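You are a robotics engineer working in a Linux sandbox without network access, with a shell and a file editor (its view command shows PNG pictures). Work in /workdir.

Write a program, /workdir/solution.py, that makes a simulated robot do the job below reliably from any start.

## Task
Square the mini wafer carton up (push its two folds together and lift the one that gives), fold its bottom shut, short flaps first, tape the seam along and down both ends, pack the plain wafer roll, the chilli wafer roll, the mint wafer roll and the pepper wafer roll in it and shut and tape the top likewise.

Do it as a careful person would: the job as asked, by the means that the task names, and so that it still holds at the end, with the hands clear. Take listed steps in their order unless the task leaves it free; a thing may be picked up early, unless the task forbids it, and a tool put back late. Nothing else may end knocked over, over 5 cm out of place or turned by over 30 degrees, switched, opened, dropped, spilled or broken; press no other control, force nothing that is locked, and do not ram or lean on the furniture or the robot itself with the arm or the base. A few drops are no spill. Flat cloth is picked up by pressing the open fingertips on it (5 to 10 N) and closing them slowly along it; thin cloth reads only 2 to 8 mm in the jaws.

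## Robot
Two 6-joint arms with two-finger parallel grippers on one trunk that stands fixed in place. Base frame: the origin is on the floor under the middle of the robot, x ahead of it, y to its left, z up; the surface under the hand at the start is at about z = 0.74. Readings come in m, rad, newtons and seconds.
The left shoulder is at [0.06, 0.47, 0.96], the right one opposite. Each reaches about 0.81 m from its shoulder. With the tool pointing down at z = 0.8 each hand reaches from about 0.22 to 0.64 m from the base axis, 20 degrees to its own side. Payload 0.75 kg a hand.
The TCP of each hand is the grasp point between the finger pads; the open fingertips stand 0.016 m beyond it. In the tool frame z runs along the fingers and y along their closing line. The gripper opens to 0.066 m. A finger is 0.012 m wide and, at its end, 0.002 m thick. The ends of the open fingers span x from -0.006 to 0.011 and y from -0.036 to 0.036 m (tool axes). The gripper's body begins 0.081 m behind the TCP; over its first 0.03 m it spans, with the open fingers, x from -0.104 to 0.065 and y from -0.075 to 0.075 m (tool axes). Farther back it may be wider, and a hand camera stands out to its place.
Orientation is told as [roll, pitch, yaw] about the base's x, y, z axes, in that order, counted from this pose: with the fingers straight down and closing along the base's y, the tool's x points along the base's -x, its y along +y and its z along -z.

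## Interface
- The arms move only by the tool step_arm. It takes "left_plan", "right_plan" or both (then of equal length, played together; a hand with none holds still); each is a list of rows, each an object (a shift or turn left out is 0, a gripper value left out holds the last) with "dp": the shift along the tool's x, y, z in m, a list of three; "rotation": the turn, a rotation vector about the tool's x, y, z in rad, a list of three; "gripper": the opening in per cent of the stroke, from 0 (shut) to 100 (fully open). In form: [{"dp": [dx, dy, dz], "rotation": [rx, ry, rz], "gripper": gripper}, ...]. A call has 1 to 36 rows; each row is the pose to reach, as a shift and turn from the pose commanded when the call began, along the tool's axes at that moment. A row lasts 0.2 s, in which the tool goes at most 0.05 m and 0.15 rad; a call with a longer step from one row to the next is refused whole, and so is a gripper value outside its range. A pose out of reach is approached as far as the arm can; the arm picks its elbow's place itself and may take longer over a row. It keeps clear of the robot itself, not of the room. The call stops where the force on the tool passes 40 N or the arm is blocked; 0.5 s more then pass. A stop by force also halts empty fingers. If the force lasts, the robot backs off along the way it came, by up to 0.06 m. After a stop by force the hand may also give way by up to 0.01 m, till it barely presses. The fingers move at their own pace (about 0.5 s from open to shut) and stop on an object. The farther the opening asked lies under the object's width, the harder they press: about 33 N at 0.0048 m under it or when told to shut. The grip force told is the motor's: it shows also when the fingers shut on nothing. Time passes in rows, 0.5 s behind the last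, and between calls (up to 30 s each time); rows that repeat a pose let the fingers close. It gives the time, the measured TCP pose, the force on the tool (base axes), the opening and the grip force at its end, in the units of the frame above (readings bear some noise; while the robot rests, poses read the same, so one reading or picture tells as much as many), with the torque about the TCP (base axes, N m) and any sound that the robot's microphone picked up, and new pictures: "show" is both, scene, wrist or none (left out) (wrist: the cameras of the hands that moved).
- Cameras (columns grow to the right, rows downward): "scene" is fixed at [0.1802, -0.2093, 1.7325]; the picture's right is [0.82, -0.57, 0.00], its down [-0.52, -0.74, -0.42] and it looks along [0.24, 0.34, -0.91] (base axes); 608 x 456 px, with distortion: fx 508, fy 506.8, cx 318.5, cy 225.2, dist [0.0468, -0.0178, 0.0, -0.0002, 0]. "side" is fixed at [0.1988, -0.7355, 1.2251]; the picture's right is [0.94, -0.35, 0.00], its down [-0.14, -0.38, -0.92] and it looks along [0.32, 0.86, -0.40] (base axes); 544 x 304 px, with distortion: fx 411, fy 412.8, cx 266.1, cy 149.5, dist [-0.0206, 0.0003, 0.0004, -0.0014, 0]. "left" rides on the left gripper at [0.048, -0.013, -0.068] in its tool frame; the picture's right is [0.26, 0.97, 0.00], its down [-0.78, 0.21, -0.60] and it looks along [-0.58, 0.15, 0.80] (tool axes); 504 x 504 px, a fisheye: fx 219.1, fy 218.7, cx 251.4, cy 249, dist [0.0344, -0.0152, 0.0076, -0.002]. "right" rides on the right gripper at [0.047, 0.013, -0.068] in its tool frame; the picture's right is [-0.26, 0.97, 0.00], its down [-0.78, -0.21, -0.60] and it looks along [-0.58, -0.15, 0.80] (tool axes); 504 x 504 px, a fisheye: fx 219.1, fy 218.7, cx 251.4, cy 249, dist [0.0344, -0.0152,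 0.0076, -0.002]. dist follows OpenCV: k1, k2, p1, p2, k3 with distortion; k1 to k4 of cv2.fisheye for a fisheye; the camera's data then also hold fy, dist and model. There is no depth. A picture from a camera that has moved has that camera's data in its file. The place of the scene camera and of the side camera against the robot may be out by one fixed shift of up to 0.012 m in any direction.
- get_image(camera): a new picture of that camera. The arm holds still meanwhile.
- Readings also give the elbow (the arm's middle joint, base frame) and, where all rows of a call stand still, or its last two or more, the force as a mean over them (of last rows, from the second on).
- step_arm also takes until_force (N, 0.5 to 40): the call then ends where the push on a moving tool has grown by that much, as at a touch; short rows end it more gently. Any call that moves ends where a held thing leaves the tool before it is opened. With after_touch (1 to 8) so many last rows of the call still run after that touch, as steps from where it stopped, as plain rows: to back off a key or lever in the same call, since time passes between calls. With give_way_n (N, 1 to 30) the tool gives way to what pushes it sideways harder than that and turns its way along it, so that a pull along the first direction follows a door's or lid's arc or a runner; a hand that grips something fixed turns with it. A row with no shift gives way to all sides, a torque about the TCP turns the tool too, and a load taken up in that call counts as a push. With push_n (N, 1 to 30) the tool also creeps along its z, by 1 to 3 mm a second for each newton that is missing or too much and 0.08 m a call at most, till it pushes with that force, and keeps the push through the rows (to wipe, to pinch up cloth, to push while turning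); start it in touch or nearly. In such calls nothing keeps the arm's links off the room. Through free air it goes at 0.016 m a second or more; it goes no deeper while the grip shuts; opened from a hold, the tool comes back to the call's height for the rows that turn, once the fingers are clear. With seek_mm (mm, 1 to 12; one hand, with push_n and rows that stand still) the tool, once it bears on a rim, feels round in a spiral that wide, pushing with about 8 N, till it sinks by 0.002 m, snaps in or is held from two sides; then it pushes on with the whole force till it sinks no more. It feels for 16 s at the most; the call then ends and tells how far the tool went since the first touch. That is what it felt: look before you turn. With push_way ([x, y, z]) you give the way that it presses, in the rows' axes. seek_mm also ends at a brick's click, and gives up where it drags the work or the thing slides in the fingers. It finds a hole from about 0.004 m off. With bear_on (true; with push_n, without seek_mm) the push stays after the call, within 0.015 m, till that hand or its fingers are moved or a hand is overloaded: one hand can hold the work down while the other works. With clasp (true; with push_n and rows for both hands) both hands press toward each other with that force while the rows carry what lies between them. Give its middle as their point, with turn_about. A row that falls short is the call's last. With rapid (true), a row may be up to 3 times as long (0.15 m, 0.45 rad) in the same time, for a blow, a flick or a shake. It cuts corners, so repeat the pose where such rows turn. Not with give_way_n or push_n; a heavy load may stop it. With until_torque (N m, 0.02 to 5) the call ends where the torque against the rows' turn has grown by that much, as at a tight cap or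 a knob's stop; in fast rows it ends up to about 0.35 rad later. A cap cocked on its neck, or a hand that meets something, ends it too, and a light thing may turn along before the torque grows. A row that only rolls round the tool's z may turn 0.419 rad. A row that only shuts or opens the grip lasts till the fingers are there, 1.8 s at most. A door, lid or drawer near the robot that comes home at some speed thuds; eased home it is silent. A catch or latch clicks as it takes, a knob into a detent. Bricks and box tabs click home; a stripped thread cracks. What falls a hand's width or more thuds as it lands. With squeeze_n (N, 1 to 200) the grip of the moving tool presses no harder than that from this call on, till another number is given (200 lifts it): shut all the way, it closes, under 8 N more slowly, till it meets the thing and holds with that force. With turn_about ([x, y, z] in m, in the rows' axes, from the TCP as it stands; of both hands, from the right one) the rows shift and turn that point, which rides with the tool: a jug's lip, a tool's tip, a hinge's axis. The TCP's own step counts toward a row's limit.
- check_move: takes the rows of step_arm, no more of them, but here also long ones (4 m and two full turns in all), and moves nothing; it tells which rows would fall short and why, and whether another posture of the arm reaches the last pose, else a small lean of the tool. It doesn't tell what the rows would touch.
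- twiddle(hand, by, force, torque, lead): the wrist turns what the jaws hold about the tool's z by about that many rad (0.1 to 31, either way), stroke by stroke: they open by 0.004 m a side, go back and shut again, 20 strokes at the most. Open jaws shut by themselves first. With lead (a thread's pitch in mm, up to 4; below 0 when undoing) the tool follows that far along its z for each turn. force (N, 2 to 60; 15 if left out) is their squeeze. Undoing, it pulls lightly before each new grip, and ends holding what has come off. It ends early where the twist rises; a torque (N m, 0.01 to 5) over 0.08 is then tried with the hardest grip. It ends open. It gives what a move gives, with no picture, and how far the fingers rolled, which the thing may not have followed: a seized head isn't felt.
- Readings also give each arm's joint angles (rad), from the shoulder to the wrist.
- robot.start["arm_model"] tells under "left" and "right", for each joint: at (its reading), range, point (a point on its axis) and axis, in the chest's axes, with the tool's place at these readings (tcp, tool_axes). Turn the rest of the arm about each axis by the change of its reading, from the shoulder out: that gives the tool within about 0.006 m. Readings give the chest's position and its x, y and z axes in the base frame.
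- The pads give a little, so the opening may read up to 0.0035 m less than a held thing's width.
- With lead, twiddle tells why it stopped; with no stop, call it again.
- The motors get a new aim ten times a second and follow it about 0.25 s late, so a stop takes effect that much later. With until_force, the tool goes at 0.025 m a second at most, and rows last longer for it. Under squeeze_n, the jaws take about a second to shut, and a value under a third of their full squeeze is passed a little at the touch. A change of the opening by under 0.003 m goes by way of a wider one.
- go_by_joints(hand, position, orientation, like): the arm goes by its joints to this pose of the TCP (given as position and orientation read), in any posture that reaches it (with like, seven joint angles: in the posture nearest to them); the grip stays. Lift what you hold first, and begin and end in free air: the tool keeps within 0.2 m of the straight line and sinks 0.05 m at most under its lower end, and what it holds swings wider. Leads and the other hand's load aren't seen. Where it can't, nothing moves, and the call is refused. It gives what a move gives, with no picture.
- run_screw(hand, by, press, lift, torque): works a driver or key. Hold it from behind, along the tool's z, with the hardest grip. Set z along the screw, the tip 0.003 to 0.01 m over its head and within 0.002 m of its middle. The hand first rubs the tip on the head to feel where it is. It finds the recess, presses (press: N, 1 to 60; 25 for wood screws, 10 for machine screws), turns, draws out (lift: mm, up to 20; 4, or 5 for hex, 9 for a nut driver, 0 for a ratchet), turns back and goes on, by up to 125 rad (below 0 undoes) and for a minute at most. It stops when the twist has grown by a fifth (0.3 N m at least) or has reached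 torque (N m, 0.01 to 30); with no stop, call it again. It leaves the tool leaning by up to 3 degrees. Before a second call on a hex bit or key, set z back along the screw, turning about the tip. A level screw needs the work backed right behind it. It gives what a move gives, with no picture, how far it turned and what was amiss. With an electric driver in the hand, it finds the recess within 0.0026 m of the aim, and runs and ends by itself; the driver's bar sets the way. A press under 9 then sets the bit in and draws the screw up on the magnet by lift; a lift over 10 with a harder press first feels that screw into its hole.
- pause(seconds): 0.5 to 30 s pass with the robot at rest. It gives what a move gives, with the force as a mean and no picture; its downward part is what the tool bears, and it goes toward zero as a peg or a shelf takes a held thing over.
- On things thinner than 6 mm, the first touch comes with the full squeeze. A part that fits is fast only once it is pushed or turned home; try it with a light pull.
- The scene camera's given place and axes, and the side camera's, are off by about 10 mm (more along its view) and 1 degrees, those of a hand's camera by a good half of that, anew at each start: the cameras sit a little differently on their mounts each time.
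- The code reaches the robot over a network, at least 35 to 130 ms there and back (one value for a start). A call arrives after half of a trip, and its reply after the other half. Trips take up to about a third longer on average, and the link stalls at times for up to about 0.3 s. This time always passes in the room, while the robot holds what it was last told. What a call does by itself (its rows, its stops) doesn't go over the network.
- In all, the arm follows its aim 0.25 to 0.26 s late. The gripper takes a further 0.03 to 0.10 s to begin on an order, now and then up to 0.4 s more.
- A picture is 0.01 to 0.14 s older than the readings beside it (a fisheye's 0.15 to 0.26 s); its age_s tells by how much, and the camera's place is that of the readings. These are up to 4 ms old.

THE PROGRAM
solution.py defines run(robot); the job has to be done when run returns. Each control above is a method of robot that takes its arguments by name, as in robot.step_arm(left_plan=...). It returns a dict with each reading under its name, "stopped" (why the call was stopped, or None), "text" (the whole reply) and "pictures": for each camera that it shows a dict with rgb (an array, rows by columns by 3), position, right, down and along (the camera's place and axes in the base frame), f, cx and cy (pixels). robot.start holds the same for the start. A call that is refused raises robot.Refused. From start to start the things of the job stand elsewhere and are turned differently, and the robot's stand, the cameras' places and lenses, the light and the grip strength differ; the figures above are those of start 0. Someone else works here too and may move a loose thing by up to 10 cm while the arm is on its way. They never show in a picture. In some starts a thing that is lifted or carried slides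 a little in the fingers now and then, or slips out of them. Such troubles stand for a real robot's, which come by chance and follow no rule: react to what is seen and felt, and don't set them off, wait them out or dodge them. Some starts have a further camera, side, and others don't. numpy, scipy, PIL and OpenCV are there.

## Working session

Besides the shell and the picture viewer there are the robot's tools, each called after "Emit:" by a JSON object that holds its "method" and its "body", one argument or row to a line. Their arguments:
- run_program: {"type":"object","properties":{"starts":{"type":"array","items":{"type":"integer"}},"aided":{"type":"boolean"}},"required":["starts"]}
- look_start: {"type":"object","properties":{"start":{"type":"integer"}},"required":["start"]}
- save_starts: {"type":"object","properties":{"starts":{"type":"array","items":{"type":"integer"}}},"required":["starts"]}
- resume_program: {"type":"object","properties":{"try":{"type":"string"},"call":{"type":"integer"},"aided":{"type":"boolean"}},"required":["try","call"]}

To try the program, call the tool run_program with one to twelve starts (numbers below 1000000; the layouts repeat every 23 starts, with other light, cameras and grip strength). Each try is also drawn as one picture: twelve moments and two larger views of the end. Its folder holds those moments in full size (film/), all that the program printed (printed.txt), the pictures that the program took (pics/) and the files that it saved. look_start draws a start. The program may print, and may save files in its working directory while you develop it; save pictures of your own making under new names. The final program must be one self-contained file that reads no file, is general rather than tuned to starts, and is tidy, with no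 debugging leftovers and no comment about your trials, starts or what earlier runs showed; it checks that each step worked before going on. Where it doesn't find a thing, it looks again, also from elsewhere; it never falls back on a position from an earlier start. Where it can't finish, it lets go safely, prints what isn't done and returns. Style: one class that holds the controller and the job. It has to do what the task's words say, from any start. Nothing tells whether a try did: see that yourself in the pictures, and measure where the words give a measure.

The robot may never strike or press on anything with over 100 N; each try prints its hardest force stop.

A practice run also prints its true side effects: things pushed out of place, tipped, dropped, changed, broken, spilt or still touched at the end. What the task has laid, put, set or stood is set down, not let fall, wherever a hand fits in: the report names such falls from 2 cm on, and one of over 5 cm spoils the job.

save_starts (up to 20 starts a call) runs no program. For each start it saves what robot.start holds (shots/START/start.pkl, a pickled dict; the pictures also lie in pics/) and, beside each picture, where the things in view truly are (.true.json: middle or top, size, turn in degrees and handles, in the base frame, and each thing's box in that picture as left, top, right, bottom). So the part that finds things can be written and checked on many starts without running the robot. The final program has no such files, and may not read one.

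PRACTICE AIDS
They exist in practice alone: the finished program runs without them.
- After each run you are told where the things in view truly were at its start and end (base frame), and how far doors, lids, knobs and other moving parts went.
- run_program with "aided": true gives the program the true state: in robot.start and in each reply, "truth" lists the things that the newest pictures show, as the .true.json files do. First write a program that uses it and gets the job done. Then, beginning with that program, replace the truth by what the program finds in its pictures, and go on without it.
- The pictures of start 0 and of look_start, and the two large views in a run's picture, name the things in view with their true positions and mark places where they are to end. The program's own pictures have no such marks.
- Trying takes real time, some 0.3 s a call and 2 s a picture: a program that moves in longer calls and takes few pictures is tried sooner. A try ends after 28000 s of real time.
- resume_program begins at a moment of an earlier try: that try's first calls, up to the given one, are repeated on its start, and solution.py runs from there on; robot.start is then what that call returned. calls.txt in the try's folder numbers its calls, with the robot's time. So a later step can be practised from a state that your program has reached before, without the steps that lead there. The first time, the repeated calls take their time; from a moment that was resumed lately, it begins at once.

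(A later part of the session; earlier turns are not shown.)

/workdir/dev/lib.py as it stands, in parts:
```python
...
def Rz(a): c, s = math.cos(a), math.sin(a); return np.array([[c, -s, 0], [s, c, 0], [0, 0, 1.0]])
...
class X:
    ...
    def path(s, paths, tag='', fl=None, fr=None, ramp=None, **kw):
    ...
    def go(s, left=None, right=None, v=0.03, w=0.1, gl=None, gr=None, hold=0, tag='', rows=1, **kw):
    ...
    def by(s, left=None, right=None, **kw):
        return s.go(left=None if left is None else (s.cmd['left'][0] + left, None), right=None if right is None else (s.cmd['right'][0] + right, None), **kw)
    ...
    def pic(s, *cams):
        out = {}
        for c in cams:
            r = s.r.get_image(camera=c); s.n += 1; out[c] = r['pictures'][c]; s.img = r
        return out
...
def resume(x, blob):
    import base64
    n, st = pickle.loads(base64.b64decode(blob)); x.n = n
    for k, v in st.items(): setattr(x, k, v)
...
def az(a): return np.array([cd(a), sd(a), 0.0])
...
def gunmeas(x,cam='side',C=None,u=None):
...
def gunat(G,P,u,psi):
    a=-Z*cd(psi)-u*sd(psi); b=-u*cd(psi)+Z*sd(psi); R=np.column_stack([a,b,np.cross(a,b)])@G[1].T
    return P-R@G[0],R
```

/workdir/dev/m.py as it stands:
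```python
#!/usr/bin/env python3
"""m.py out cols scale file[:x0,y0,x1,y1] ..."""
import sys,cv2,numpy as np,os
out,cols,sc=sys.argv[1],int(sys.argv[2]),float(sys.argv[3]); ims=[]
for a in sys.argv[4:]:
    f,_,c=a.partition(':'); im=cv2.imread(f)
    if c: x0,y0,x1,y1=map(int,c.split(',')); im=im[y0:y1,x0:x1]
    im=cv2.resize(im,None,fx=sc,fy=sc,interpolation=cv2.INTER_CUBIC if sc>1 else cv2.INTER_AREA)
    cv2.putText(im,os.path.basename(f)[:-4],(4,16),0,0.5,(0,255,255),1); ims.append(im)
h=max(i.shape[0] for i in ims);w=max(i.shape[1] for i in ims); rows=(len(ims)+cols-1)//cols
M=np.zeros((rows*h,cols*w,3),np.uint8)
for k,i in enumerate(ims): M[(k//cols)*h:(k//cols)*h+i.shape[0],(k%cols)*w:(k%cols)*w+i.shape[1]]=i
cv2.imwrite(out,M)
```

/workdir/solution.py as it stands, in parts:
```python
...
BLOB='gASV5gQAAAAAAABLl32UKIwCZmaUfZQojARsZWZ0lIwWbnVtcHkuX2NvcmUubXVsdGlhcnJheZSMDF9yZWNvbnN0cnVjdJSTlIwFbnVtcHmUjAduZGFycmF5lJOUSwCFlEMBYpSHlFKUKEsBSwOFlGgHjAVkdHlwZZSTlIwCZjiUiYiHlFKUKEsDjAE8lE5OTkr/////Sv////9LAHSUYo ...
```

View /workdir/tmp/a.png

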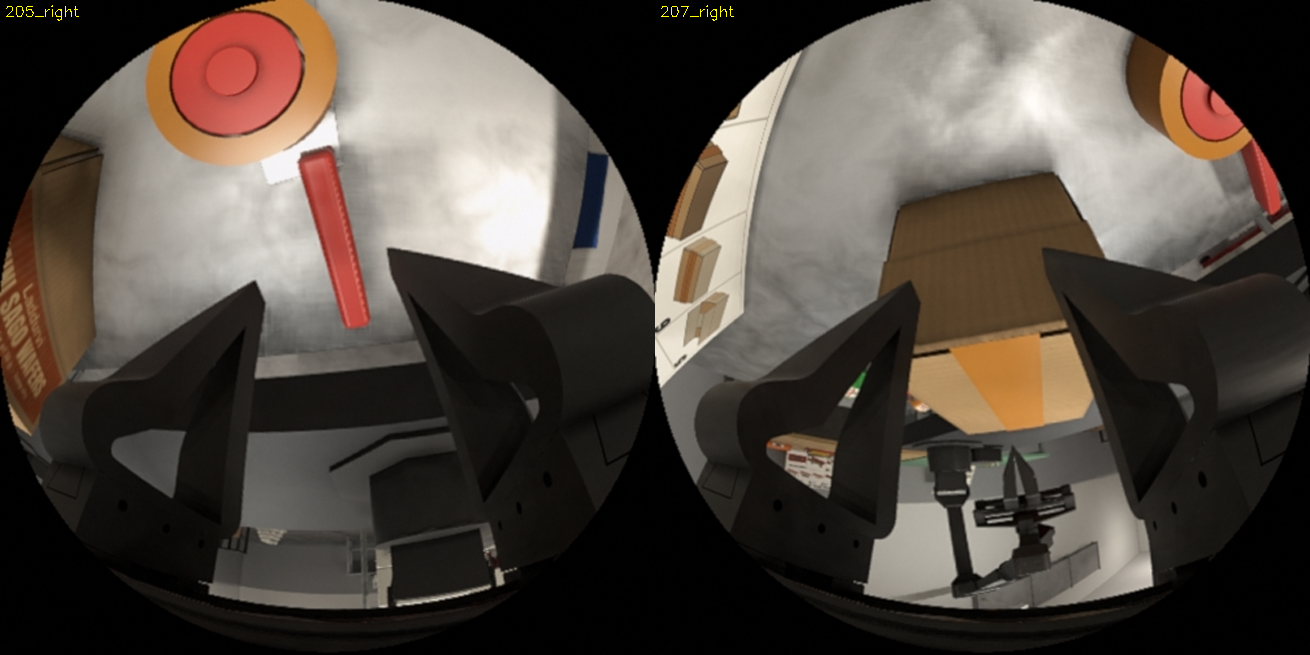

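```bash
cd /workdir; for r in 040 041 042 043; do echo == $r; cut -c1-150 runs/${r}_start15/printed.txt | head -32; done; python3 - <<'EOF'
import sys; sys.path.insert(0,'dev')
import cv2
im=cv2.imread('runs/050_start15/pics/207_right.png'); cv2.imwrite('tmp/b.png',cv2.resize(im[60:300,0:120],None,fx=4,fy=4,interpolation=cv2.INTER_CUBIC))
EOF
python3 dev/m.py tmp/a.png 1 4 runs/048_start15/pics/193_scene.png:280,0,520,115
```

```text
== 040
#101 hold |l 361,-56,915 e=-5,0,5 eR=-0,0,0 F=-4,4,33 g=65.2/0
#103  walls r/b/l ?/90.1/89.9 bottom f/b/l/r 90.3/85.6/90/90 top f/b/l/r 3.9/-2.8/0/? | C [0.348, -0.145, 0.854] yaw -45.0 tilt 90
== 041
#106 pre |r 554,-252,1038 e=-1,-1,-1 eR=-0,-0,0 F=0,0,-2 g=21.6/22
#107 wall |r 539,-233,1034 e=-2,4,-5 eR=-1,-0,1 F=7,-1,-4 g=22.1/22
   side red tape gun [0.551, -0.233, 0.968] 92.0 98 [0.805, 1.132] [[0.539, -0.241, 1.062]] psi -3.9
#109 up |r 538,-232,1076 e=-3,5,-5 eR=-1,-0,2 F=2,-1,-7 g=22.1/22
#114 top1 |r 481,-176,1092 e=7,-7,-14 eR=-3,-0,0 F=9,-1,-3 g=24.9/22
   T: heard: rip
#116 top2 |r 450,-147,1093 e=12,-13,-13 eR=-6,-3,1 F=12,-2,-3 g=28.8/22
#118  walls r/b/l ?/90/90 bottom f/b/l/r 90.3/85.8/90/90 top f/b/l/r 3.8/-2.8/0/? | C [0.348, -0.145, 0.854] yaw -45.0 tilt 90
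== 042
   roller s,l,z [-155.  -25.  -48.] psi -11 lat -9 twist 0.3 M [-0.05, 0.11, 0.06]
(array([-0.1555, -0.0276,  0.1275]), array([[-0.7689,  0.0045, -0.6394],
       [ 0.0059,  1.    ,  0.    ],
       [ 0.6394, -0.0038, -0.7689]]))
#108 pre |r 560,-250,1046 e=-0,-0,-1 eR=-0,-0,0 F=-5,-1,-5 g=21.5/22
   roller s,l,z [-155.    1.  -41.] psi -12 lat 0 twist 0.1 M [0.02, -0.05, -0.02]
#110 wall |r 546,-233,1044 e=-2,3,-4 eR=-1,-0,1 F=7,-1,-4 g=21.8/22
   roller s,l,z [-139.    2.  -48.] psi -10 lat 1 twist 1.3 M [-0.27, -0.23, 0.05]
#112 up |r 546,-232,1077 e=-2,4,-6 eR=-1,-0,1 F=1,-2,-6 g=21.8/22
   roller s,l,z [-142.    0.  -15.] psi -9 lat 0 twist 2.6 M [-0.25, -0.34, -0.06]
#114 over |r 547,-232,1110 e=-1,4,0 eR=0,-0,0 F=0,-0,-7 g=21.7/22
   roller s,l,z [-136.   -2.   19.] psi -11 lat -0 twist 1.4 M [0.05, -0.05, -0.04]
#116 in |r 528,-214,1109 e=-2,4,1 eR=0,0,0 F=6,2,-0 g=21.7/22
   roller s,l,z [-107.   -2.   19.] psi -12 lat -0 twist 1.0 M [0.14, 0.07, 0.0]
#118 down |r 519,-208,1102 e=-3,3,3 eR=1,0,-0 F=3,0,2 g=21.8/22
   T: heard: rip
   roller s,l,z [-90.  -2.  15.] psi -14 lat -1 twist -0.7 M [0.37, 0.17, -0.1]
#120 top1 |r 482,-171,1108 e=-3,2,4 eR=1,1,-0 F=4,2,6 g=21.8/22
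   T: heard: rip
   roller s,l,z [-50.  -0.  15.] psi -10 lat -1 twist -0.5 M [0.23, 0.34, 0.05]
#122 top2 |r 434,-125,1117 e=-3,0,7 eR=1,-0,-0 F=4,1,7 g=21.8/22
   T: heard: rip, rip
   roller s,l,z [-17.   3.  15.] psi -1 lat -0 twist 0.0 M [0.23, 0.14, -0.03]
== 043
   roller s,l,z [-16.   2.  15.] psi -1 lat -0 twist -0.4 M [0.19, 0.13, 0.0]
#128 lift |l 350,-39,954 e=-2,4,-7 eR=0,1,0 F=1,-3,-1 g=66.3/0
#129  walls r/b/l ?/90/90 bottom f/b/l/r 90.3/90.1/90/90 top f/b/l/r 1.4/0.3/0/? | C [0.348, -0.141, 0.854] yaw -46.0 tilt 90
#134 side |l 442,-41,915 e=-2,-2,5 eR=-1,-0,0 F=5,-3,23 g=0.1/16
Traceback (most recent call last):
  File "solution.py", line 258, in run
    x.go(right=g(0.05,r,15),v=0.008,hold=1,tag='top3'); m()
    ~~~~^^^^^^^^^^^^^^^^^^^^^^^^^^^^^^^^^^^^^^^^^^^^^^
  File "solution.py", line 141, in go
    return s.path(P, tag=tag, **kw)
           ~~~~~~^^^^^^^^^^^^^^^^^^
  File "solution.py", line 93, in path
    raise RuntimeError(f'reach {tag} {h} row {k}/{n} p={e[0]} q={q} from {q0}')
RuntimeError: reach top3 right row 0/17 p=[ 0.4311 -0.1193  1.1102] q=[ 0.7505 -0.0059  1.6505  0.0297  0.6226  3.0836] from [ 0.7222 -0.0043  1.6499 
```

View /workdir/tmp/a.png

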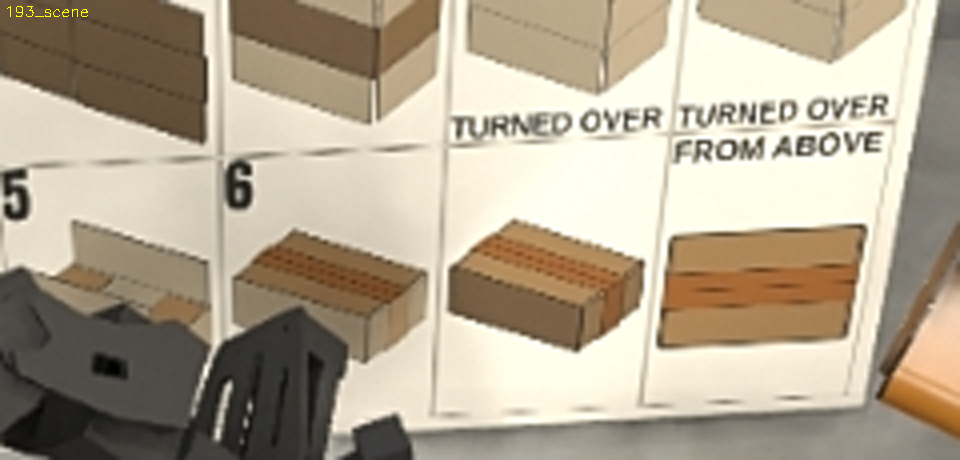

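```bash
cd /workdir; cat > dev/e1.py <<'EOF'
def run(robot):
    x = X(robot); resume(x,BLOB); mock=x.r.__class__.__name__=='Mock'
    C,a=np.array([0.373,-0.094,0.8965]),142; u=az(a); r=0.015; W=Z*3.4; w=az(a-90); C=C-w*0.047
    G=(np.array([0.1354,0.0276,0.1509]),np.array([[0.6268,-0.0018,0.7792],[-0.0028,-1,0],[0.7791,-0.0022,-0.6268]]))
    m=(lambda: G) if mock else lambda: gunmeas(x,'side',C,u)
    g=lambda s,z,psi: gunat(G,C+u*s+Z*z,u,psi)
    x.by(left=[0,0.15,0.1])
    x.go(right=g(-0.11,0.07,82),v=0.025,hold=1); G=m()
    x.go(right=g(-0.11,r,82),fr=W-Z*3,v=0.008,hold=1); m()
    s=-0.11
    for psi in (82,72,62,20,-20,-28,-36):
        x.go(right=g(s,r,psi),w=0.08); s+=0.03
        x.go(right=g(s,r,psi),v=0.006,hold=1); m()
    x.go(right=g(s,r+0.04,-20),fr=W,v=0.006,hold=1); m(); x.pic('scene')
EOF
python3 dev/mk.py dev/e1.py 48 151
```

```text
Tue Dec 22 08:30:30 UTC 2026
/workdir/runs/048_start15 151 150  None
dry run ok
```

Emit:
{"method": "resume_program", "body": {
  "try": "runs/048_start15",
  "call": 151,
  "aided": true
}}

```text
start 15: the program ran to its end; ended at 279 s after 29 calls; force stops 0; side effects: tape gun is still touched; picture: runs/051_start15/film.png
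truly, at the start (base frame, m): mini wafer carton middle [0.365, 0.032, 0.742], turned -90.0 degrees; plain wafer roll middle [0.25, 0.27, 0.765], turned -88.0 degrees; mini wafer carton inside top [0.33, 0.032, 0.816], turned -90.0 degrees; chilli wafer roll middle [0.336, 0.262, 0.765], turned -93.0 degrees; mint wafer roll middle [0.422, 0.27, 0.765], turned -89.0 degrees; pepper wafer roll middle [0.508, 0.262, 0.765], turned -92.0 degrees; mini wafer carton front bottom flap middle [0.287, 0.032, 0.742], turned to 0.0 degrees (shut 90.0, open 0.0); mini wafer carton back bottom flap middle [0.287, -0.112, 0.751], turned to 0.0 degrees (shut 90.0, open 0.0); mini wafer carton left bottom flap middle [0.291, 0.08, 0.748], turned to 0.0 degrees (shut 90.0, open 0.0); mini wafer carton back wall middle [0.365, -0.112, 0.751], turned to 178.0 degrees (shut 90.0, open 0.0); mini wafer carton left wall middle [0.365, 0.08, 0.748], turned to 2.0 degrees (shut 90.0, open 0.0); mini wafer carton front top flap middle [0.443, 0.032, 0.742], turned to 0.0 degrees (shut 90.0, open 0.0); mini wafer carton back top flap middle [0.443, -0.112, 0.751], turned to 0.0 degrees (shut 90.0, open 0.0); mini wafer carton left top flap middle [0.439, 0.08, 0.748], turned to 0.0 degrees (shut 90.0, open 0.0)
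truly, at the end (base frame, m): mini wafer carton middle [0.328, -0.152, 0.854], turned -38.0 degrees; plain wafer roll middle [0.25, 0.27, 0.765], turned -88.0 degrees; mini wafer carton inside top [0.373, -0.093, 0.889], turned -38.0 degrees; chilli wafer roll middle [0.336, 0.262, 0.765], turned -93.0 degrees; mint wafer roll middle [0.422, 0.27, 0.765], turned -89.0 degrees; pepper wafer roll middle [0.508, 0.262, 0.765], turned -92.0 degrees; red tape gun middle [0.339, -0.127, 1.07], turned 144.0 degrees; mini wafer carton front bottom flap middle [0.351, -0.122, 0.895], turned to 90.0 degrees (shut 90.0, open 0.0); mini wafer carton back bottom flap middle [0.396, -0.063, 0.895], turned to 90.1 degrees (shut 90.0, open 0.0); mini wafer carton left wall middle [0.277, -0.018, 0.854], turned to 90.0 degrees (shut 90.0, open 0.0); mini wafer carton left bottom flap middle [0.306, -0.041, 0.891], turned to 89.8 degrees (shut 90.0, open 0.0); mini wafer carton right bottom flap middle [0.44, -0.145, 0.891], turned to 89.8 degrees (shut 90.0, open 0.0); mini wafer carton back wall middle [0.419, -0.034, 0.854], turned to 90.0 degrees (shut 90.0, open 0.0); mini wafer carton right wall middle [0.47, -0.167, 0.854], turned to 90.0 degrees (shut 90.0, open 0.0); mini wafer carton left top flap middle [0.277, -0.018, 0.78], turned to 0.5 degrees (shut 90.0, open 0.0); mini wafer carton front top flap middle [0.328, -0.151, 0.776], turned to 0.9 degrees (shut 90.0, open 0.0)
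truly, parts that move: mini wafer carton front bottom flap turns from 90 (shut) to 0 (open) degrees: 0 at the start, 0 to 90 on the way, 90 at the end; mini wafer carton back bottom flap turns from 90 (shut) to 0 (open) degrees: 0 at the start, 0 to 90.3 on the way, 90.1 at the end; mini wafer carton left bottom flap turns from 90 (shut) to 0 (open) degrees: 0 at the start, 0 to 90 on the way, 89.8 at the end; mini wafer carton back wall turns from 90 (shut) to 0 (open) degrees: 178 at the start, 90 to 178 on the way, 90 at the end; mini wafer carton left wall turns from 90 (shut) to 0 (open) degrees: 2 at the start, 2 to 90 on the way, 90 at the end; mini wafer carton front top flap turns from 90 (shut) to 0 (open) degrees: 0 at the start, 0 to 1.1 on the way, 0.9 at the end; mini wafer carton back top flap turns from 90 (shut) to 0 (open) degrees: 0 at the start, -0.1 to 0 on the way, -0.1 at the end; mini wafer carton left top flap turns from 90 (shut) to 0 (open) degrees: 0 at the start, 0 to 0.5 on the way, 0.5 at the end
   roller s,l,z [-120.    2.   65.] psi 81 lat 0 twist 0.2 M [0.26, 0.39, 0.01]
   roller s,l,z [-111.    3.   15.] psi 83 lat 0 twist 0.8 M [-0.08, -0.06, -0.01]
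   roller s,l,z [-81.   3.  15.] psi 83 lat 1 twist 0.9 M [0.01, -0.1, 0.15]
   roller s,l,z [-53.   3.  18.] psi 73 lat 1 twist 1.6 M [0.0, -0.04, 0.1]
   roller s,l,z [-22.   1.  18.] psi 63 lat -0 twist 1.4 M [0.03, -0.07, 0.1]
   roller s,l,z [ 9. -2. 17.] psi 21 lat -1 twist 1.2 M [0.16, 0.03, 0.03]
   roller s,l,z [37.  1. 15.] psi -20 lat 1 twist -0.0 M [0.02, -0.02, 0.05]
   roller s,l,z [66.  1. 16.] psi -28 lat 0 twist 0.3 M [-0.08, -0.07, 0.05]
   roller s,l,z [94. -0. 16.] psi -36 lat -0 twist 0.1 M [-0.03, -0.07, 0.06]
   roller s,l,z [97.  1. 60.] psi -20 lat 1 twist 0.1 M [0.07, -0.06, 0.0]
```

```bash
cd /workdir; r=$(ls -d runs/*|tail -1); python3 dev/m.py tmp/a.png 4 2.2 $(ls $r/pics/*side.png | tail -9 | sed 's/$/:190,40,350,180/') $(ls $r/pics/*scene.png | tail -1):340,120,500,260
```

```text
(no output)
```

View /workdir/tmp/a.png

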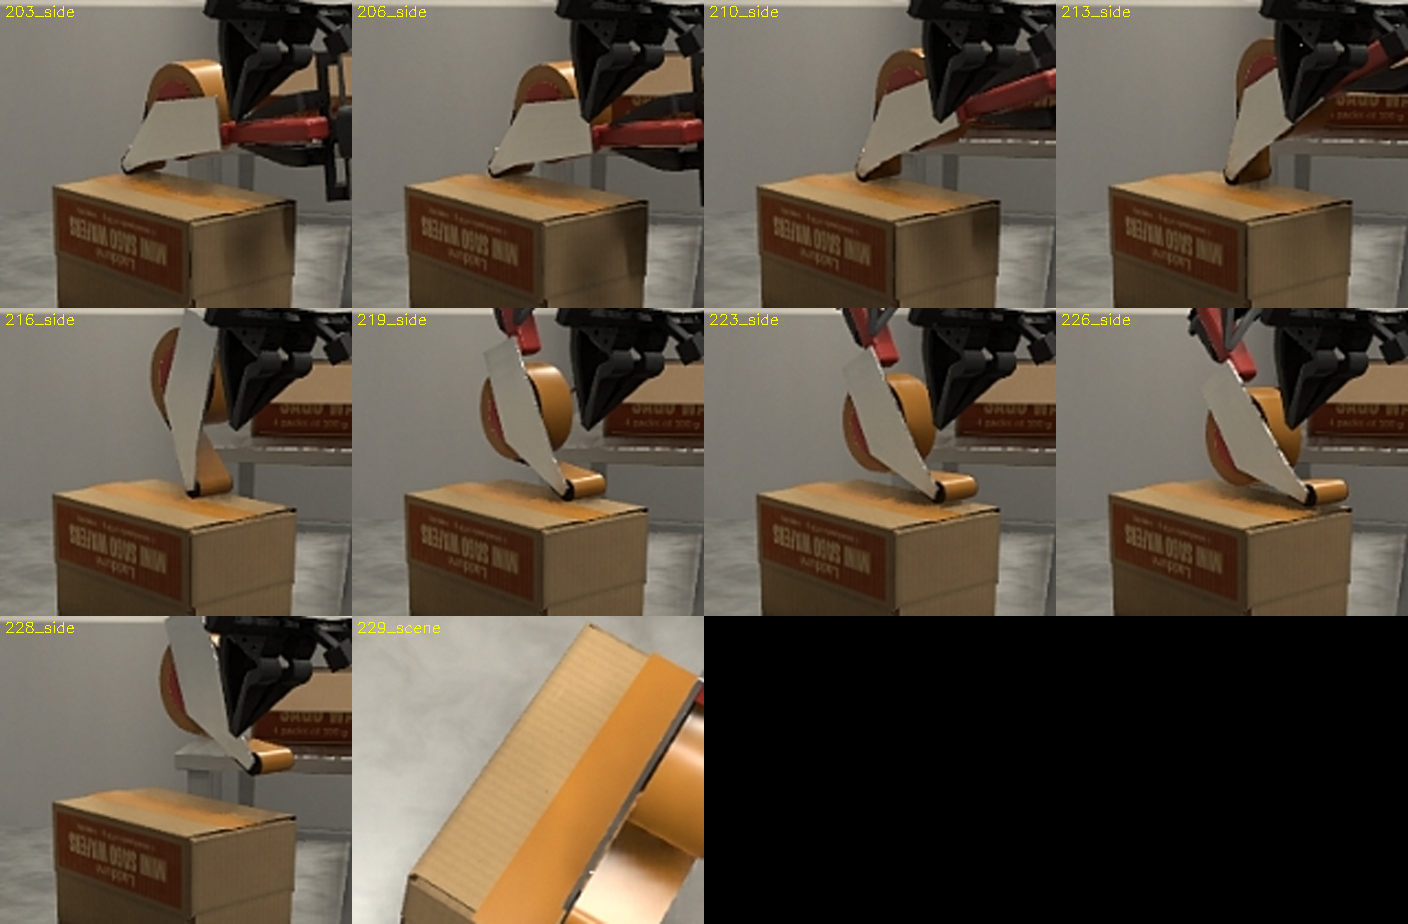

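```bash
cd /workdir; cat > dev/e1.py <<'EOF'
def run(robot):
    x = X(robot); resume(x,BLOB); mock=x.r.__class__.__name__=='Mock'
    C,a=np.array([0.372,-0.097,0.8965]),142; u=az(a); r=0.015; W=Z*3.4; w=az(a-90)
    G=(np.array([0.1354,0.0276,0.1509]),np.array([[0.6268,-0.0018,0.7792],[-0.0028,-1,0],[0.7791,-0.0022,-0.6268]]))
    m=(lambda: G) if mock else lambda: gunmeas(x,'side',C,u)
    g=lambda s,z,psi: gunat(G,C+u*s+Z*z,u,psi)
    e=0.1236
    x.go(right=[g(-e-r-0.03,0.03,-10),g(-e-r-0.015,-0.06,-10)],v=0.015,hold=1)
    x.go(right=g(-e-r,-0.06,-10),fr=W+u*11,v=0.005,hold=2,tag='wall')
    x.go(right=g(-e-r,-0.025,-10),v=0.006,hold=1,tag='up10'); m()
    x.go(right=g(-e-r-0.02,-0.03,-10),fr=W,v=0.006,hold=1); x.pic('scene')
    x.go(right=g(-e-r-0.015,-0.06,-24),v=0.015,hold=1)
    x.go(right=g(-e-r,-0.06,-24),fr=W+u*11,v=0.005,hold=2,tag='wall')
    x.go(right=g(-e-r,-0.025,-24),v=0.006,hold=1,tag='up24'); m()
    x.go(right=g(-e-r-0.02,-0.03,-15),fr=W,v=0.006,hold=1); x.pic('scene')
EOF
python3 dev/mk.py dev/e1.py 45 105
```

```text
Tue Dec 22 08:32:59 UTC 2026
/workdir/runs/045_start15 105 102 hold None
dry run ok
```

Emit:
{"method": "resume_program", "body": {
  "try": "runs/045_start15",
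  "call": 105,
  "aided": true
}}

```text
start 15: the program ran to its end; ended at 194 s after 12 calls; force stops 0; side effects: mixed case back bottom is still touched; mixed case front bottom is still touched; tape gun is still touched; picture: runs/052_start15/film.png
truly, at the start (base frame, m): mini wafer carton middle [0.365, 0.032, 0.742], turned -90.0 degrees; plain wafer roll middle [0.25, 0.27, 0.765], turned -88.0 degrees; mini wafer carton inside top [0.33, 0.032, 0.816], turned -90.0 degrees; chilli wafer roll middle [0.336, 0.262, 0.765], turned -93.0 degrees; mint wafer roll middle [0.422, 0.27, 0.765], turned -89.0 degrees; pepper wafer roll middle [0.508, 0.262, 0.765], turned -92.0 degrees; mini wafer carton front bottom flap middle [0.287, 0.032, 0.742], turned to 0.0 degrees (shut 90.0, open 0.0); mini wafer carton back bottom flap middle [0.287, -0.112, 0.751], turned to 0.0 degrees (shut 90.0, open 0.0); mini wafer carton left bottom flap middle [0.291, 0.08, 0.748], turned to 0.0 degrees (shut 90.0, open 0.0); mini wafer carton back wall middle [0.365, -0.112, 0.751], turned to 178.0 degrees (shut 90.0, open 0.0); mini wafer carton left wall middle [0.365, 0.08, 0.748], turned to 2.0 degrees (shut 90.0, open 0.0); mini wafer carton front top flap middle [0.443, 0.032, 0.742], turned to 0.0 degrees (shut 90.0, open 0.0); mini wafer carton back top flap middle [0.443, -0.112, 0.751], turned to 0.0 degrees (shut 90.0, open 0.0); mini wafer carton left top flap middle [0.439, 0.08, 0.748], turned to 0.0 degrees (shut 90.0, open 0.0)
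truly, at the end (base frame, m): mini wafer carton middle [0.327, -0.155, 0.854], turned -37.0 degrees; plain wafer roll middle [0.25, 0.27, 0.765], turned -88.0 degrees; mini wafer carton inside top [0.372, -0.096, 0.888], turned -37.0 degrees; chilli wafer roll middle [0.336, 0.262, 0.765], turned -93.0 degrees; mint wafer roll middle [0.422, 0.27, 0.765], turned -89.0 degrees; pepper wafer roll middle [0.508, 0.262, 0.765], turned -92.0 degrees; mini wafer carton left bottom flap middle [0.305, -0.044, 0.891], turned to 90.0 degrees (shut 90.0, open 0.0); mini wafer carton back bottom flap middle [0.395, -0.066, 0.897], turned to 85.6 degrees (shut 90.0, open 0.0); mini wafer carton front bottom flap middle [0.35, -0.126, 0.894], turned to 90.3 degrees (shut 90.0, open 0.0); red tape gun middle [0.564, -0.24, 0.979], turned 131.0 degrees; mini wafer carton left wall middle [0.276, -0.022, 0.854], turned to 90.0 degrees (shut 90.0, open 0.0); mini wafer carton back wall middle [0.417, -0.037, 0.854], turned to 90.0 degrees (shut 90.0, open 0.0); mini wafer carton right bottom flap middle [0.44, -0.148, 0.891], turned to 90.0 degrees (shut 90.0, open 0.0); mini wafer carton left top flap middle [0.276, -0.022, 0.78], turned to 0.0 degrees (shut 90.0, open 0.0); mini wafer carton back top flap middle [0.419, -0.036, 0.776], turned to -2.6 degrees (shut 90.0, open 0.0); mini wafer carton right wall middle [0.469, -0.17, 0.854], turned to 90.0 degrees (shut 90.0, open 0.0)
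truly, parts that move: mini wafer carton front bottom flap turns from 90 (shut) to 0 (open) degrees: 0 at the start, 0 to 90.3 on the way, 90.3 at the end; mini wafer carton back bottom flap turns from 90 (shut) to 0 (open) degrees: 0 at the start, 0 to 85.6 on the way, 85.6 at the end; mini wafer carton left bottom flap turns from 90 (shut) to 0 (open) degrees: 0 at the start, 0 to 90 on the way, 90 at the end; mini wafer carton back wall turns from 90 (shut) to 0 (open) degrees: 178 at the start, 90 to 178 on the way, 90 at the end; mini wafer carton left wall turns from 90 (shut) to 0 (open) degrees: 2 at the start, 2 to 90 on the way, 90 at the end; mini wafer carton front top flap turns from 90 (shut) to 0 (open) degrees: 0 at the start, 0 to 0 on the way, 0 at the end; mini wafer carton back top flap turns from 90 (shut) to 0 (open) degrees: 0 at the start, -2.9 to 0 on the way, -2.6 at the end; mini wafer carton left top flap turns from 90 (shut) to 0 (open) degrees: 0 at the start, 0 to 0 on the way, 0 at the end
#107 wall |r 528,-200,1027 e=-9,12,-4 eR=-1,0,3 F=8,-0,-3 g=22.9/22
#108 up10 |r 527,-198,1062 e=-10,14,-4 eR=-1,1,3 F=3,-2,-7 g=23.0/22
   roller s,l,z [-139.   -4.  -34.] psi -5 lat -0 twist 5.8 M [-0.32, -0.57, -0.03]
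#113 wall |r 564,-227,1007 e=-9,13,-3 eR=-0,-0,3 F=10,-1,-4 g=23.1/22
#114 up24 |r 563,-226,1041 e=-10,14,-4 eR=-0,-0,3 F=4,-2,-7 g=23.1/22
   roller s,l,z [-140.   -8.  -40.] psi -18 lat -1 twist 6.1 M [-0.35, -0.66, -0.08]
```

```bash
cd /workdir; cat > dev/e1.py <<'EOF'
def run(robot):
    x = X(robot); resume(x,BLOB); mock=x.r.__class__.__name__=='Mock'
    C,a=np.array([0.373,-0.094,0.8965]),142; u=az(a); r=0.015; W=Z*3.4; w=az(a-90)
    G=(np.array([0.1354,0.0276,0.1509]),np.array([[0.6268,-0.0018,0.7792],[-0.0028,-1,0],[0.7791,-0.0022,-0.6268]]))
    m=(lambda: G) if mock else lambda: gunmeas(x,'side',C,u)
    g=lambda s,z,psi: gunat(G,C+u*s+Z*z,u,psi)
    e=0.1236
    x.go(left=(None,None),right=g(e+r+0.006,0.012,72),fr=W,fl=[0,0,-16],v=0.006,w=0.06,hold=1,tag='72'); m()
    x.go(right=g(e+r+0.002,-0.002,72),v=0.006,hold=1); m()
    x.go(right=g(e+r,0.004,72),fr=W-u*10,v=0.006,rows=4,hold=2,tag='press'); m()
    x.go(right=g(e+r,-0.015,72),v=0.006,hold=1,tag='d1'); m()
    x.go(right=g(e+r,-0.04,72),v=0.006,hold=1,tag='d2'); m()
    x.go(right=g(e+r+0.03,-0.05,72),fr=W,v=0.006,hold=1,tag='away'); m()
EOF
python3 dev/mk.py dev/e1.py 46 127
```

```text
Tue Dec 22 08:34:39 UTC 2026
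/workdir/runs/046_start15 127 126 out None
DRY FAIL RuntimeError('reach away right row 3/7 p=[0.1099 0.1254 0.9392] q=[ 1.8105  1.3013  0.2507 -1.3243  1.7697  0.2335] from [ 1.8053  1.2101  0.4288 -1.3089  1.7428  0.3177]') 13
```

```bash
cd /workdir; sed -i "s/g(e+r+0.03,-0.05,72)/g(e+r+0.03,-0.05,58)/" dev/e1.py; python3 dev/mk.py dev/e1.py 46 127
```

```text
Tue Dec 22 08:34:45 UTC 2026
/workdir/runs/046_start15 127 126 out None
dry run ok
```

Emit:
{"method": "resume_program", "body": {
  "try": "runs/046_start15",
  "call": 127,
  "aided": true
}}

```text
start 15: the program ran to its end; ended at 228 s after 12 calls; force stops 0; side effects: mixed case back bottom is still touched; tape gun is still touched; picture: runs/053_start15/film.png
truly, at the start (base frame, m): mini wafer carton middle [0.365, 0.032, 0.742], turned -90.0 degrees; plain wafer roll middle [0.25, 0.27, 0.765], turned -88.0 degrees; mini wafer carton inside top [0.33, 0.032, 0.816], turned -90.0 degrees; chilli wafer roll middle [0.336, 0.262, 0.765], turned -93.0 degrees; mint wafer roll middle [0.422, 0.27, 0.765], turned -89.0 degrees; pepper wafer roll middle [0.508, 0.262, 0.765], turned -92.0 degrees; mini wafer carton front bottom flap middle [0.287, 0.032, 0.742], turned to 0.0 degrees (shut 90.0, open 0.0); mini wafer carton back bottom flap middle [0.287, -0.112, 0.751], turned to 0.0 degrees (shut 90.0, open 0.0); mini wafer carton left bottom flap middle [0.291, 0.08, 0.748], turned to 0.0 degrees (shut 90.0, open 0.0); mini wafer carton back wall middle [0.365, -0.112, 0.751], turned to 178.0 degrees (shut 90.0, open 0.0); mini wafer carton left wall middle [0.365, 0.08, 0.748], turned to 2.0 degrees (shut 90.0, open 0.0); mini wafer carton front top flap middle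 [0.443, 0.032, 0.742], turned to 0.0 degrees (shut 90.0, open 0.0); mini wafer carton back top flap middle [0.443, -0.112, 0.751], turned to 0.0 degrees (shut 90.0, open 0.0); mini wafer carton left top flap middle [0.439, 0.08, 0.748], turned to 0.0 degrees (shut 90.0, open 0.0)
truly, at the end (base frame, m): mini wafer carton middle [0.328, -0.152, 0.854], turned -38.0 degrees; plain wafer roll middle [0.25, 0.27, 0.765], turned -88.0 degrees; mini wafer carton inside top [0.373, -0.093, 0.889], turned -38.0 degrees; chilli wafer roll middle [0.336, 0.262, 0.765], turned -93.0 degrees; mint wafer roll middle [0.422, 0.27, 0.765], turned -89.0 degrees; pepper wafer roll middle [0.508, 0.262, 0.765], turned -92.0 degrees; mini wafer carton back bottom flap middle [0.396, -0.063, 0.894], turned to 90.3 degrees (shut 90.0, open 0.0); mini wafer carton back wall middle [0.419, -0.034, 0.854], turned to 90.0 degrees (shut 90.0, open 0.0); red tape gun middle [0.167, 0.057, 0.943], turned -44.0 degrees; mini wafer carton front bottom flap middle [0.35, -0.123, 0.894], turned to 90.1 degrees (shut 90.0, open 0.0); mini wafer carton left bottom flap middle [0.306, -0.041, 0.891], turned to 90.0 degrees (shut 90.0, open 0.0); mini wafer carton right bottom flap middle [0.44, -0.145, 0.891], turned to 90.0 degrees (shut 90.0, open 0.0); mini wafer carton back top flap middle [0.419, -0.034, 0.776], turned to -0.2 degrees (shut 90.0, open 0.0); mini wafer carton left wall middle [0.277, -0.018, 0.854], turned to 90.0 degrees (shut 90.0, open 0.0); mini wafer carton right wall middle [0.47, -0.167, 0.854], turned to 90.0 degrees (shut 90.0, open 0.0); mini wafer carton left top flap middle [0.277, -0.018, 0.78], turned to 0.0 degrees (shut 90.0, open 0.0)
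truly, parts that move: mini wafer carton front bottom flap turns from 90 (shut) to 0 (open) degrees: 0 at the start, 0 to 90.2 on the way, 90.1 at the end; mini wafer carton back bottom flap turns from 90 (shut) to 0 (open) degrees: 0 at the start, 0 to 90.3 on the way, 90.3 at the end; mini wafer carton left bottom flap turns from 90 (shut) to 0 (open) degrees: 0 at the start, 0 to 90 on the way, 90 at the end; mini wafer carton back wall turns from 90 (shut) to 0 (open) degrees: 178 at the start, 90 to 178 on the way, 90 at the end; mini wafer carton left wall turns from 90 (shut) to 0 (open) degrees: 2 at the start, 2 to 90 on the way, 90 at the end; mini wafer carton front top flap turns from 90 (shut) to 0 (open) degrees: 0 at the start, 0 to 0 on the way, 0 at the end; mini wafer carton back top flap turns from 90 (shut) to 0 (open) degrees: 0 at the start, -0.2 to 0 on the way, -0.2 at the end; mini wafer carton left top flap turns from 90 (shut) to 0 (open) degrees: 0 at the start, 0 to 0 on the way, 0 at the end
#128 72 |l 408,-41,914 e=-2,-2,4 eR=-1,0,0 F=0,1,25 g=0.1/16 |r 120,116,997 e=-1,-1,-1 eR=1,1,-1 F=2,-9,-4 g=21.5/22
   roller s,l,z [138.   8.   6.] psi 71 lat 2 twist 0.6 M [0.3, 0.34, 0.08]
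   roller s,l,z [139.   5. -10.] psi 71 lat 1 twist 0.0 M [0.32, 0.4, 0.02]
#132 press |r 131,111,985 e=5,-2,-5 eR=2,1,-1 F=-5,5,-6 g=23.7/22
   T: heard: rip
   roller s,l,z [138.   9. -26.] psi 64 lat 3 twist -5.7 M [0.82, 0.8, 0.13]
#134 d1 |r 132,111,970 e=7,-2,-1 eR=2,1,-2 F=-5,6,-2 g=24.0/22
   T: heard: rip
   roller s,l,z [139.  14. -44.] psi 64 lat 5 twist -6.4 M [0.62, 0.66, -0.03]
#136 d2 |r 135,109,946 e=9,-4,-0 eR=2,0,-2 F=-5,2,-2 g=24.8/22
   roller s,l,z [141.  24. -72.] psi 62 lat 8 twist -7.6 M [0.68, 0.75, -0.16]
#138 away |r 126,115,973 e=2,-0,-4 eR=0,0,-1 F=-2,7,-4 g=24.8/22
   roller s,l,z [181.  22. -78.] psi 50 lat 6 twist -7.5 M [0.26, 0.14, -0.03]
```

```bash
cd /workdir; r=$(ls -d runs/*|tail -1); python3 dev/m.py tmp/a.png 3 3.2 $(ls $r/pics/*side.png | tail -6 | sed 's/$/:250,80,390,210/')
```

```text
(no output)
```

View /workdir/tmp/a.png

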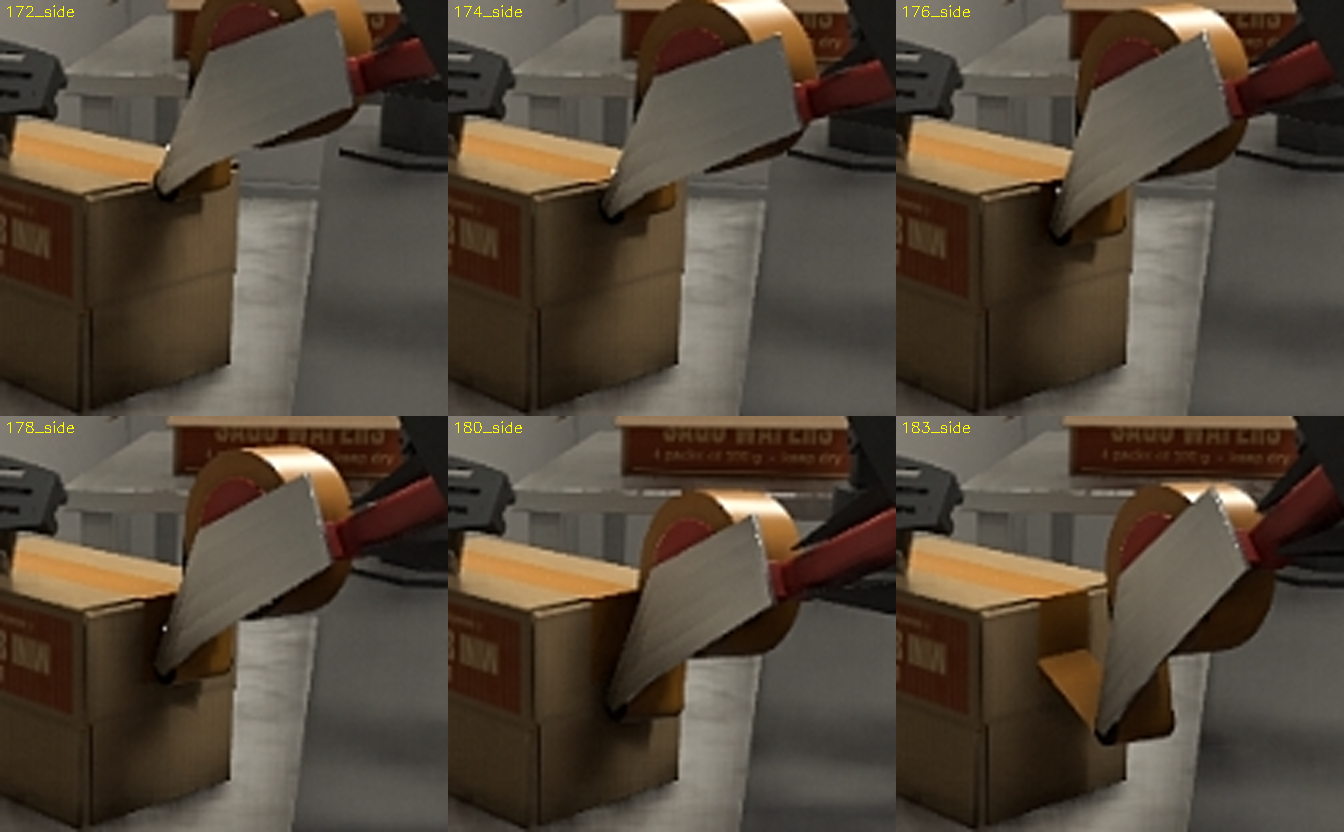

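```bash
cd /workdir; cat > dev/e1.py <<'EOF'
def run(robot):
    x = X(robot); resume(x,BLOB); mock=x.r.__class__.__name__=='Mock'
    C,a=np.array([0.373,-0.094,0.8965]),142; u=az(a); r=0.015; W=Z*3.4; w=az(a-90)
    G=(np.array([0.1354,0.0276,0.1509]),np.array([[0.6268,-0.0018,0.7792],[-0.0028,-1,0],[0.7791,-0.0022,-0.6268]]))
    m=(lambda: G) if mock else lambda: gunmeas(x,'side',C,u)
    g=lambda s,z,psi: gunat(G,C+u*s+Z*z,u,psi)
    x.go(right=g(-0.015,r+0.012,0),fr=W,v=0.008)
    x.go(right=[g(-0.015,r+0.015,p) for p in (20,40,60,80)],w=0.1,hold=1); m()
    for F in (2,5,9,14):
        x.go(right=g(-0.017,r,80),fr=W-Z*F,rows=4,hold=1)
        x.go(right=g(0.013,r,80),v=0.006,hold=1,tag=f'F{F}'); m()
        if 'rip' in x.last['text']: break
        x.go(right=g(0.013,r+0.015,80),fr=W,v=0.01); x.go(right=g(-0.017,r+0.015,80),v=0.015)
    x.go(right=g(0.013,r+0.04,60),fr=W,v=0.01,hold=1); m()
EOF
python3 dev/mk.py dev/e1.py 46 121
```

```text
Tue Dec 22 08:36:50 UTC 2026
/workdir/runs/046_start15 121 121 side None
dry run ok
```

Emit:
{"method": "resume_program", "body": {
  "try": "runs/046_start15",
  "call": 121,
  "aided": true
}}

```text
start 15: the program ran to its end; ended at 226 s after 18 calls; force stops 0; side effects: mixed case back bottom is still touched; tape gun is still touched; picture: runs/054_start15/film.png
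truly, at the start (base frame, m): mini wafer carton middle [0.365, 0.032, 0.742], turned -90.0 degrees; plain wafer roll middle [0.25, 0.27, 0.765], turned -88.0 degrees; mini wafer carton inside top [0.33, 0.032, 0.816], turned -90.0 degrees; chilli wafer roll middle [0.336, 0.262, 0.765], turned -93.0 degrees; mint wafer roll middle [0.422, 0.27, 0.765], turned -89.0 degrees; pepper wafer roll middle [0.508, 0.262, 0.765], turned -92.0 degrees; mini wafer carton front bottom flap middle [0.287, 0.032, 0.742], turned to 0.0 degrees (shut 90.0, open 0.0); mini wafer carton back bottom flap middle [0.287, -0.112, 0.751], turned to 0.0 degrees (shut 90.0, open 0.0); mini wafer carton left bottom flap middle [0.291, 0.08, 0.748], turned to 0.0 degrees (shut 90.0, open 0.0); mini wafer carton back wall middle [0.365, -0.112, 0.751], turned to 178.0 degrees (shut 90.0, open 0.0); mini wafer carton left wall middle [0.365, 0.08, 0.748], turned to 2.0 degrees (shut 90.0, open 0.0); mini wafer carton front top flap middle [0.443, 0.032, 0.742], turned to 0.0 degrees (shut 90.0, open 0.0); mini wafer carton back top flap middle [0.443, -0.112, 0.751], turned to 0.0 degrees (shut 90.0, open 0.0); mini wafer carton left top flap middle [0.439, 0.08, 0.748], turned to 0.0 degrees (shut 90.0, open 0.0)
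truly, at the end (base frame, m): mini wafer carton middle [0.328, -0.152, 0.854], turned -38.0 degrees; plain wafer roll middle [0.25, 0.27, 0.765], turned -88.0 degrees; mini wafer carton inside top [0.373, -0.093, 0.889], turned -38.0 degrees; chilli wafer roll middle [0.336, 0.262, 0.765], turned -93.0 degrees; mint wafer roll middle [0.422, 0.27, 0.765], turned -89.0 degrees; pepper wafer roll middle [0.508, 0.262, 0.765], turned -92.0 degrees; mini wafer carton back bottom flap middle [0.396, -0.063, 0.894], turned to 90.3 degrees (shut 90.0, open 0.0); mini wafer carton back wall middle [0.419, -0.034, 0.854], turned to 90.0 degrees (shut 90.0, open 0.0); red tape gun middle [0.293, -0.033, 1.054], turned -39.0 degrees; mini wafer carton front bottom flap middle [0.35, -0.123, 0.895], turned to 90.1 degrees (shut 90.0, open 0.0); mini wafer carton left bottom flap middle [0.306, -0.041, 0.891], turned to 90.0 degrees (shut 90.0, open 0.0); mini wafer carton right bottom flap middle [0.44, -0.145, 0.891], turned to 90.0 degrees (shut 90.0, open 0.0); mini wafer carton back top flap middle [0.419, -0.034, 0.776], turned to -0.2 degrees (shut 90.0, open 0.0); mini wafer carton left wall middle [0.277, -0.018, 0.854], turned to 90.0 degrees (shut 90.0, open 0.0); mini wafer carton right wall middle [0.469, -0.167, 0.854], turned to 90.0 degrees (shut 90.0, open 0.0); mini wafer carton left top flap middle [0.277, -0.018, 0.78], turned to 0.0 degrees (shut 90.0, open 0.0)
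truly, parts that move: mini wafer carton front bottom flap turns from 90 (shut) to 0 (open) degrees: 0 at the start, 0 to 90.3 on the way, 90.1 at the end; mini wafer carton back bottom flap turns from 90 (shut) to 0 (open) degrees: 0 at the start, 0 to 90.3 on the way, 90.3 at the end; mini wafer carton left bottom flap turns from 90 (shut) to 0 (open) degrees: 0 at the start, 0 to 90 on the way, 90 at the end; mini wafer carton back wall turns from 90 (shut) to 0 (open) degrees: 178 at the start, 90 to 178 on the way, 90 at the end; mini wafer carton left wall turns from 90 (shut) to 0 (open) degrees: 2 at the start, 2 to 90 on the way, 90 at the end; mini wafer carton front top flap turns from 90 (shut) to 0 (open) degrees: 0 at the start, 0 to 0 on the way, 0 at the end; mini wafer carton back top flap turns from 90 (shut) to 0 (open) degrees: 0 at the start, -2.8 to 0 on the way, -0.2 at the end; mini wafer carton left top flap turns from 90 (shut) to 0 (open) degrees: 0 at the start, 0 to 0 on the way, 0 at the end
   roller s,l,z [-22.   8.  24.] psi 79 lat 2 twist 0.5 M [0.29, 0.4, 0.06]
#126 F2 |r 217,42,973 e=0,-0,-2 eR=-0,0,-0 F=1,-6,-0 g=22.0/22
   roller s,l,z [ 3.  8. 18.] psi 82 lat 2 twist 1.5 M [-0.04, -0.14, 0.11]
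#129 ['heard: snap']
#130 ['heard: rip']
#131 F5 |r 217,42,969 e=1,-1,-5 eR=-1,0,-0 F=2,-5,1 g=21.7/23
   roller s,l,z [ 1.  7. 16.] psi 82 lat 2 twist 1.9 M [-0.2, -0.29, 0.06]
#136 F9 |r 217,40,963 e=0,-2,-12 eR=-2,1,0 F=1,-5,1 g=21.9/23
   T: heard: rip
   roller s,l,z [-1. 10. 16.] psi 84 lat 2 twist 3.4 M [-0.33, -0.44, 0.14]
   roller s,l,z [ 6.  2. 47.] psi 59 lat 1 twist 0.5 M [0.23, 0.22, -0.06]
```

```bash
cd /workdir; cat > dev/e1.py <<'EOF'
def run(robot):
    x = X(robot); resume(x,BLOB); mock=x.r.__class__.__name__=='Mock'
    C,a=np.array([0.372,-0.097,0.8965]),142; u=az(a); r=0.015; W=Z*3.4; w=az(a-90)
    G=(np.array([0.1354,0.0276,0.1509]),np.array([[0.6268,-0.0018,0.7792],[-0.0028,-1,0],[0.7791,-0.0022,-0.6268]]))
    m=(lambda: G) if mock else lambda: gunmeas(x,'side',C,u)
    def g(s,z,psi,roll=0):
        p,R=gunat(G,C+u*s+Z*z,u,psi); return p,R@Rz(math.radians(roll))
    e=0.1236
    x.go(right=[g(-e-r-0.03,0.03,-10),g(-e-r-0.015,-0.045,-10)],v=0.015,hold=1); m()
    z=-0.045
    for roll in (6,11,15,19,23):
        x.go(right=g(-e-r,z,-10,roll),fr=W+u*5,v=0.005,w=0.04,hold=1,tag=f'roll{roll}'); m(); z+=0.002
        if 'rip' in x.last['text']: break
    x.go(right=g(-e-r,-0.005,-10,roll),v=0.006,hold=1,tag='up'); m()
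    x.go(right=g(-e-r+0.004,0.008,-10,roll*0.6),v=0.004,w=0.04,hold=1,tag='edge'); m()
    x.go(right=g(-e+0.01,r,-10,0),fr=W+u*1-Z*6,v=0.004,w=0.04,hold=1,tag='on'); m()
    x.go(right=g(-0.015,r,0),v=0.008,hold=1,tag='top2'); m()
EOF
python3 dev/mk.py dev/e1.py 45 105
```

```text
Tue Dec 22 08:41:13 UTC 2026
/workdir/runs/045_start15 105 102 hold None
dry run ok
```

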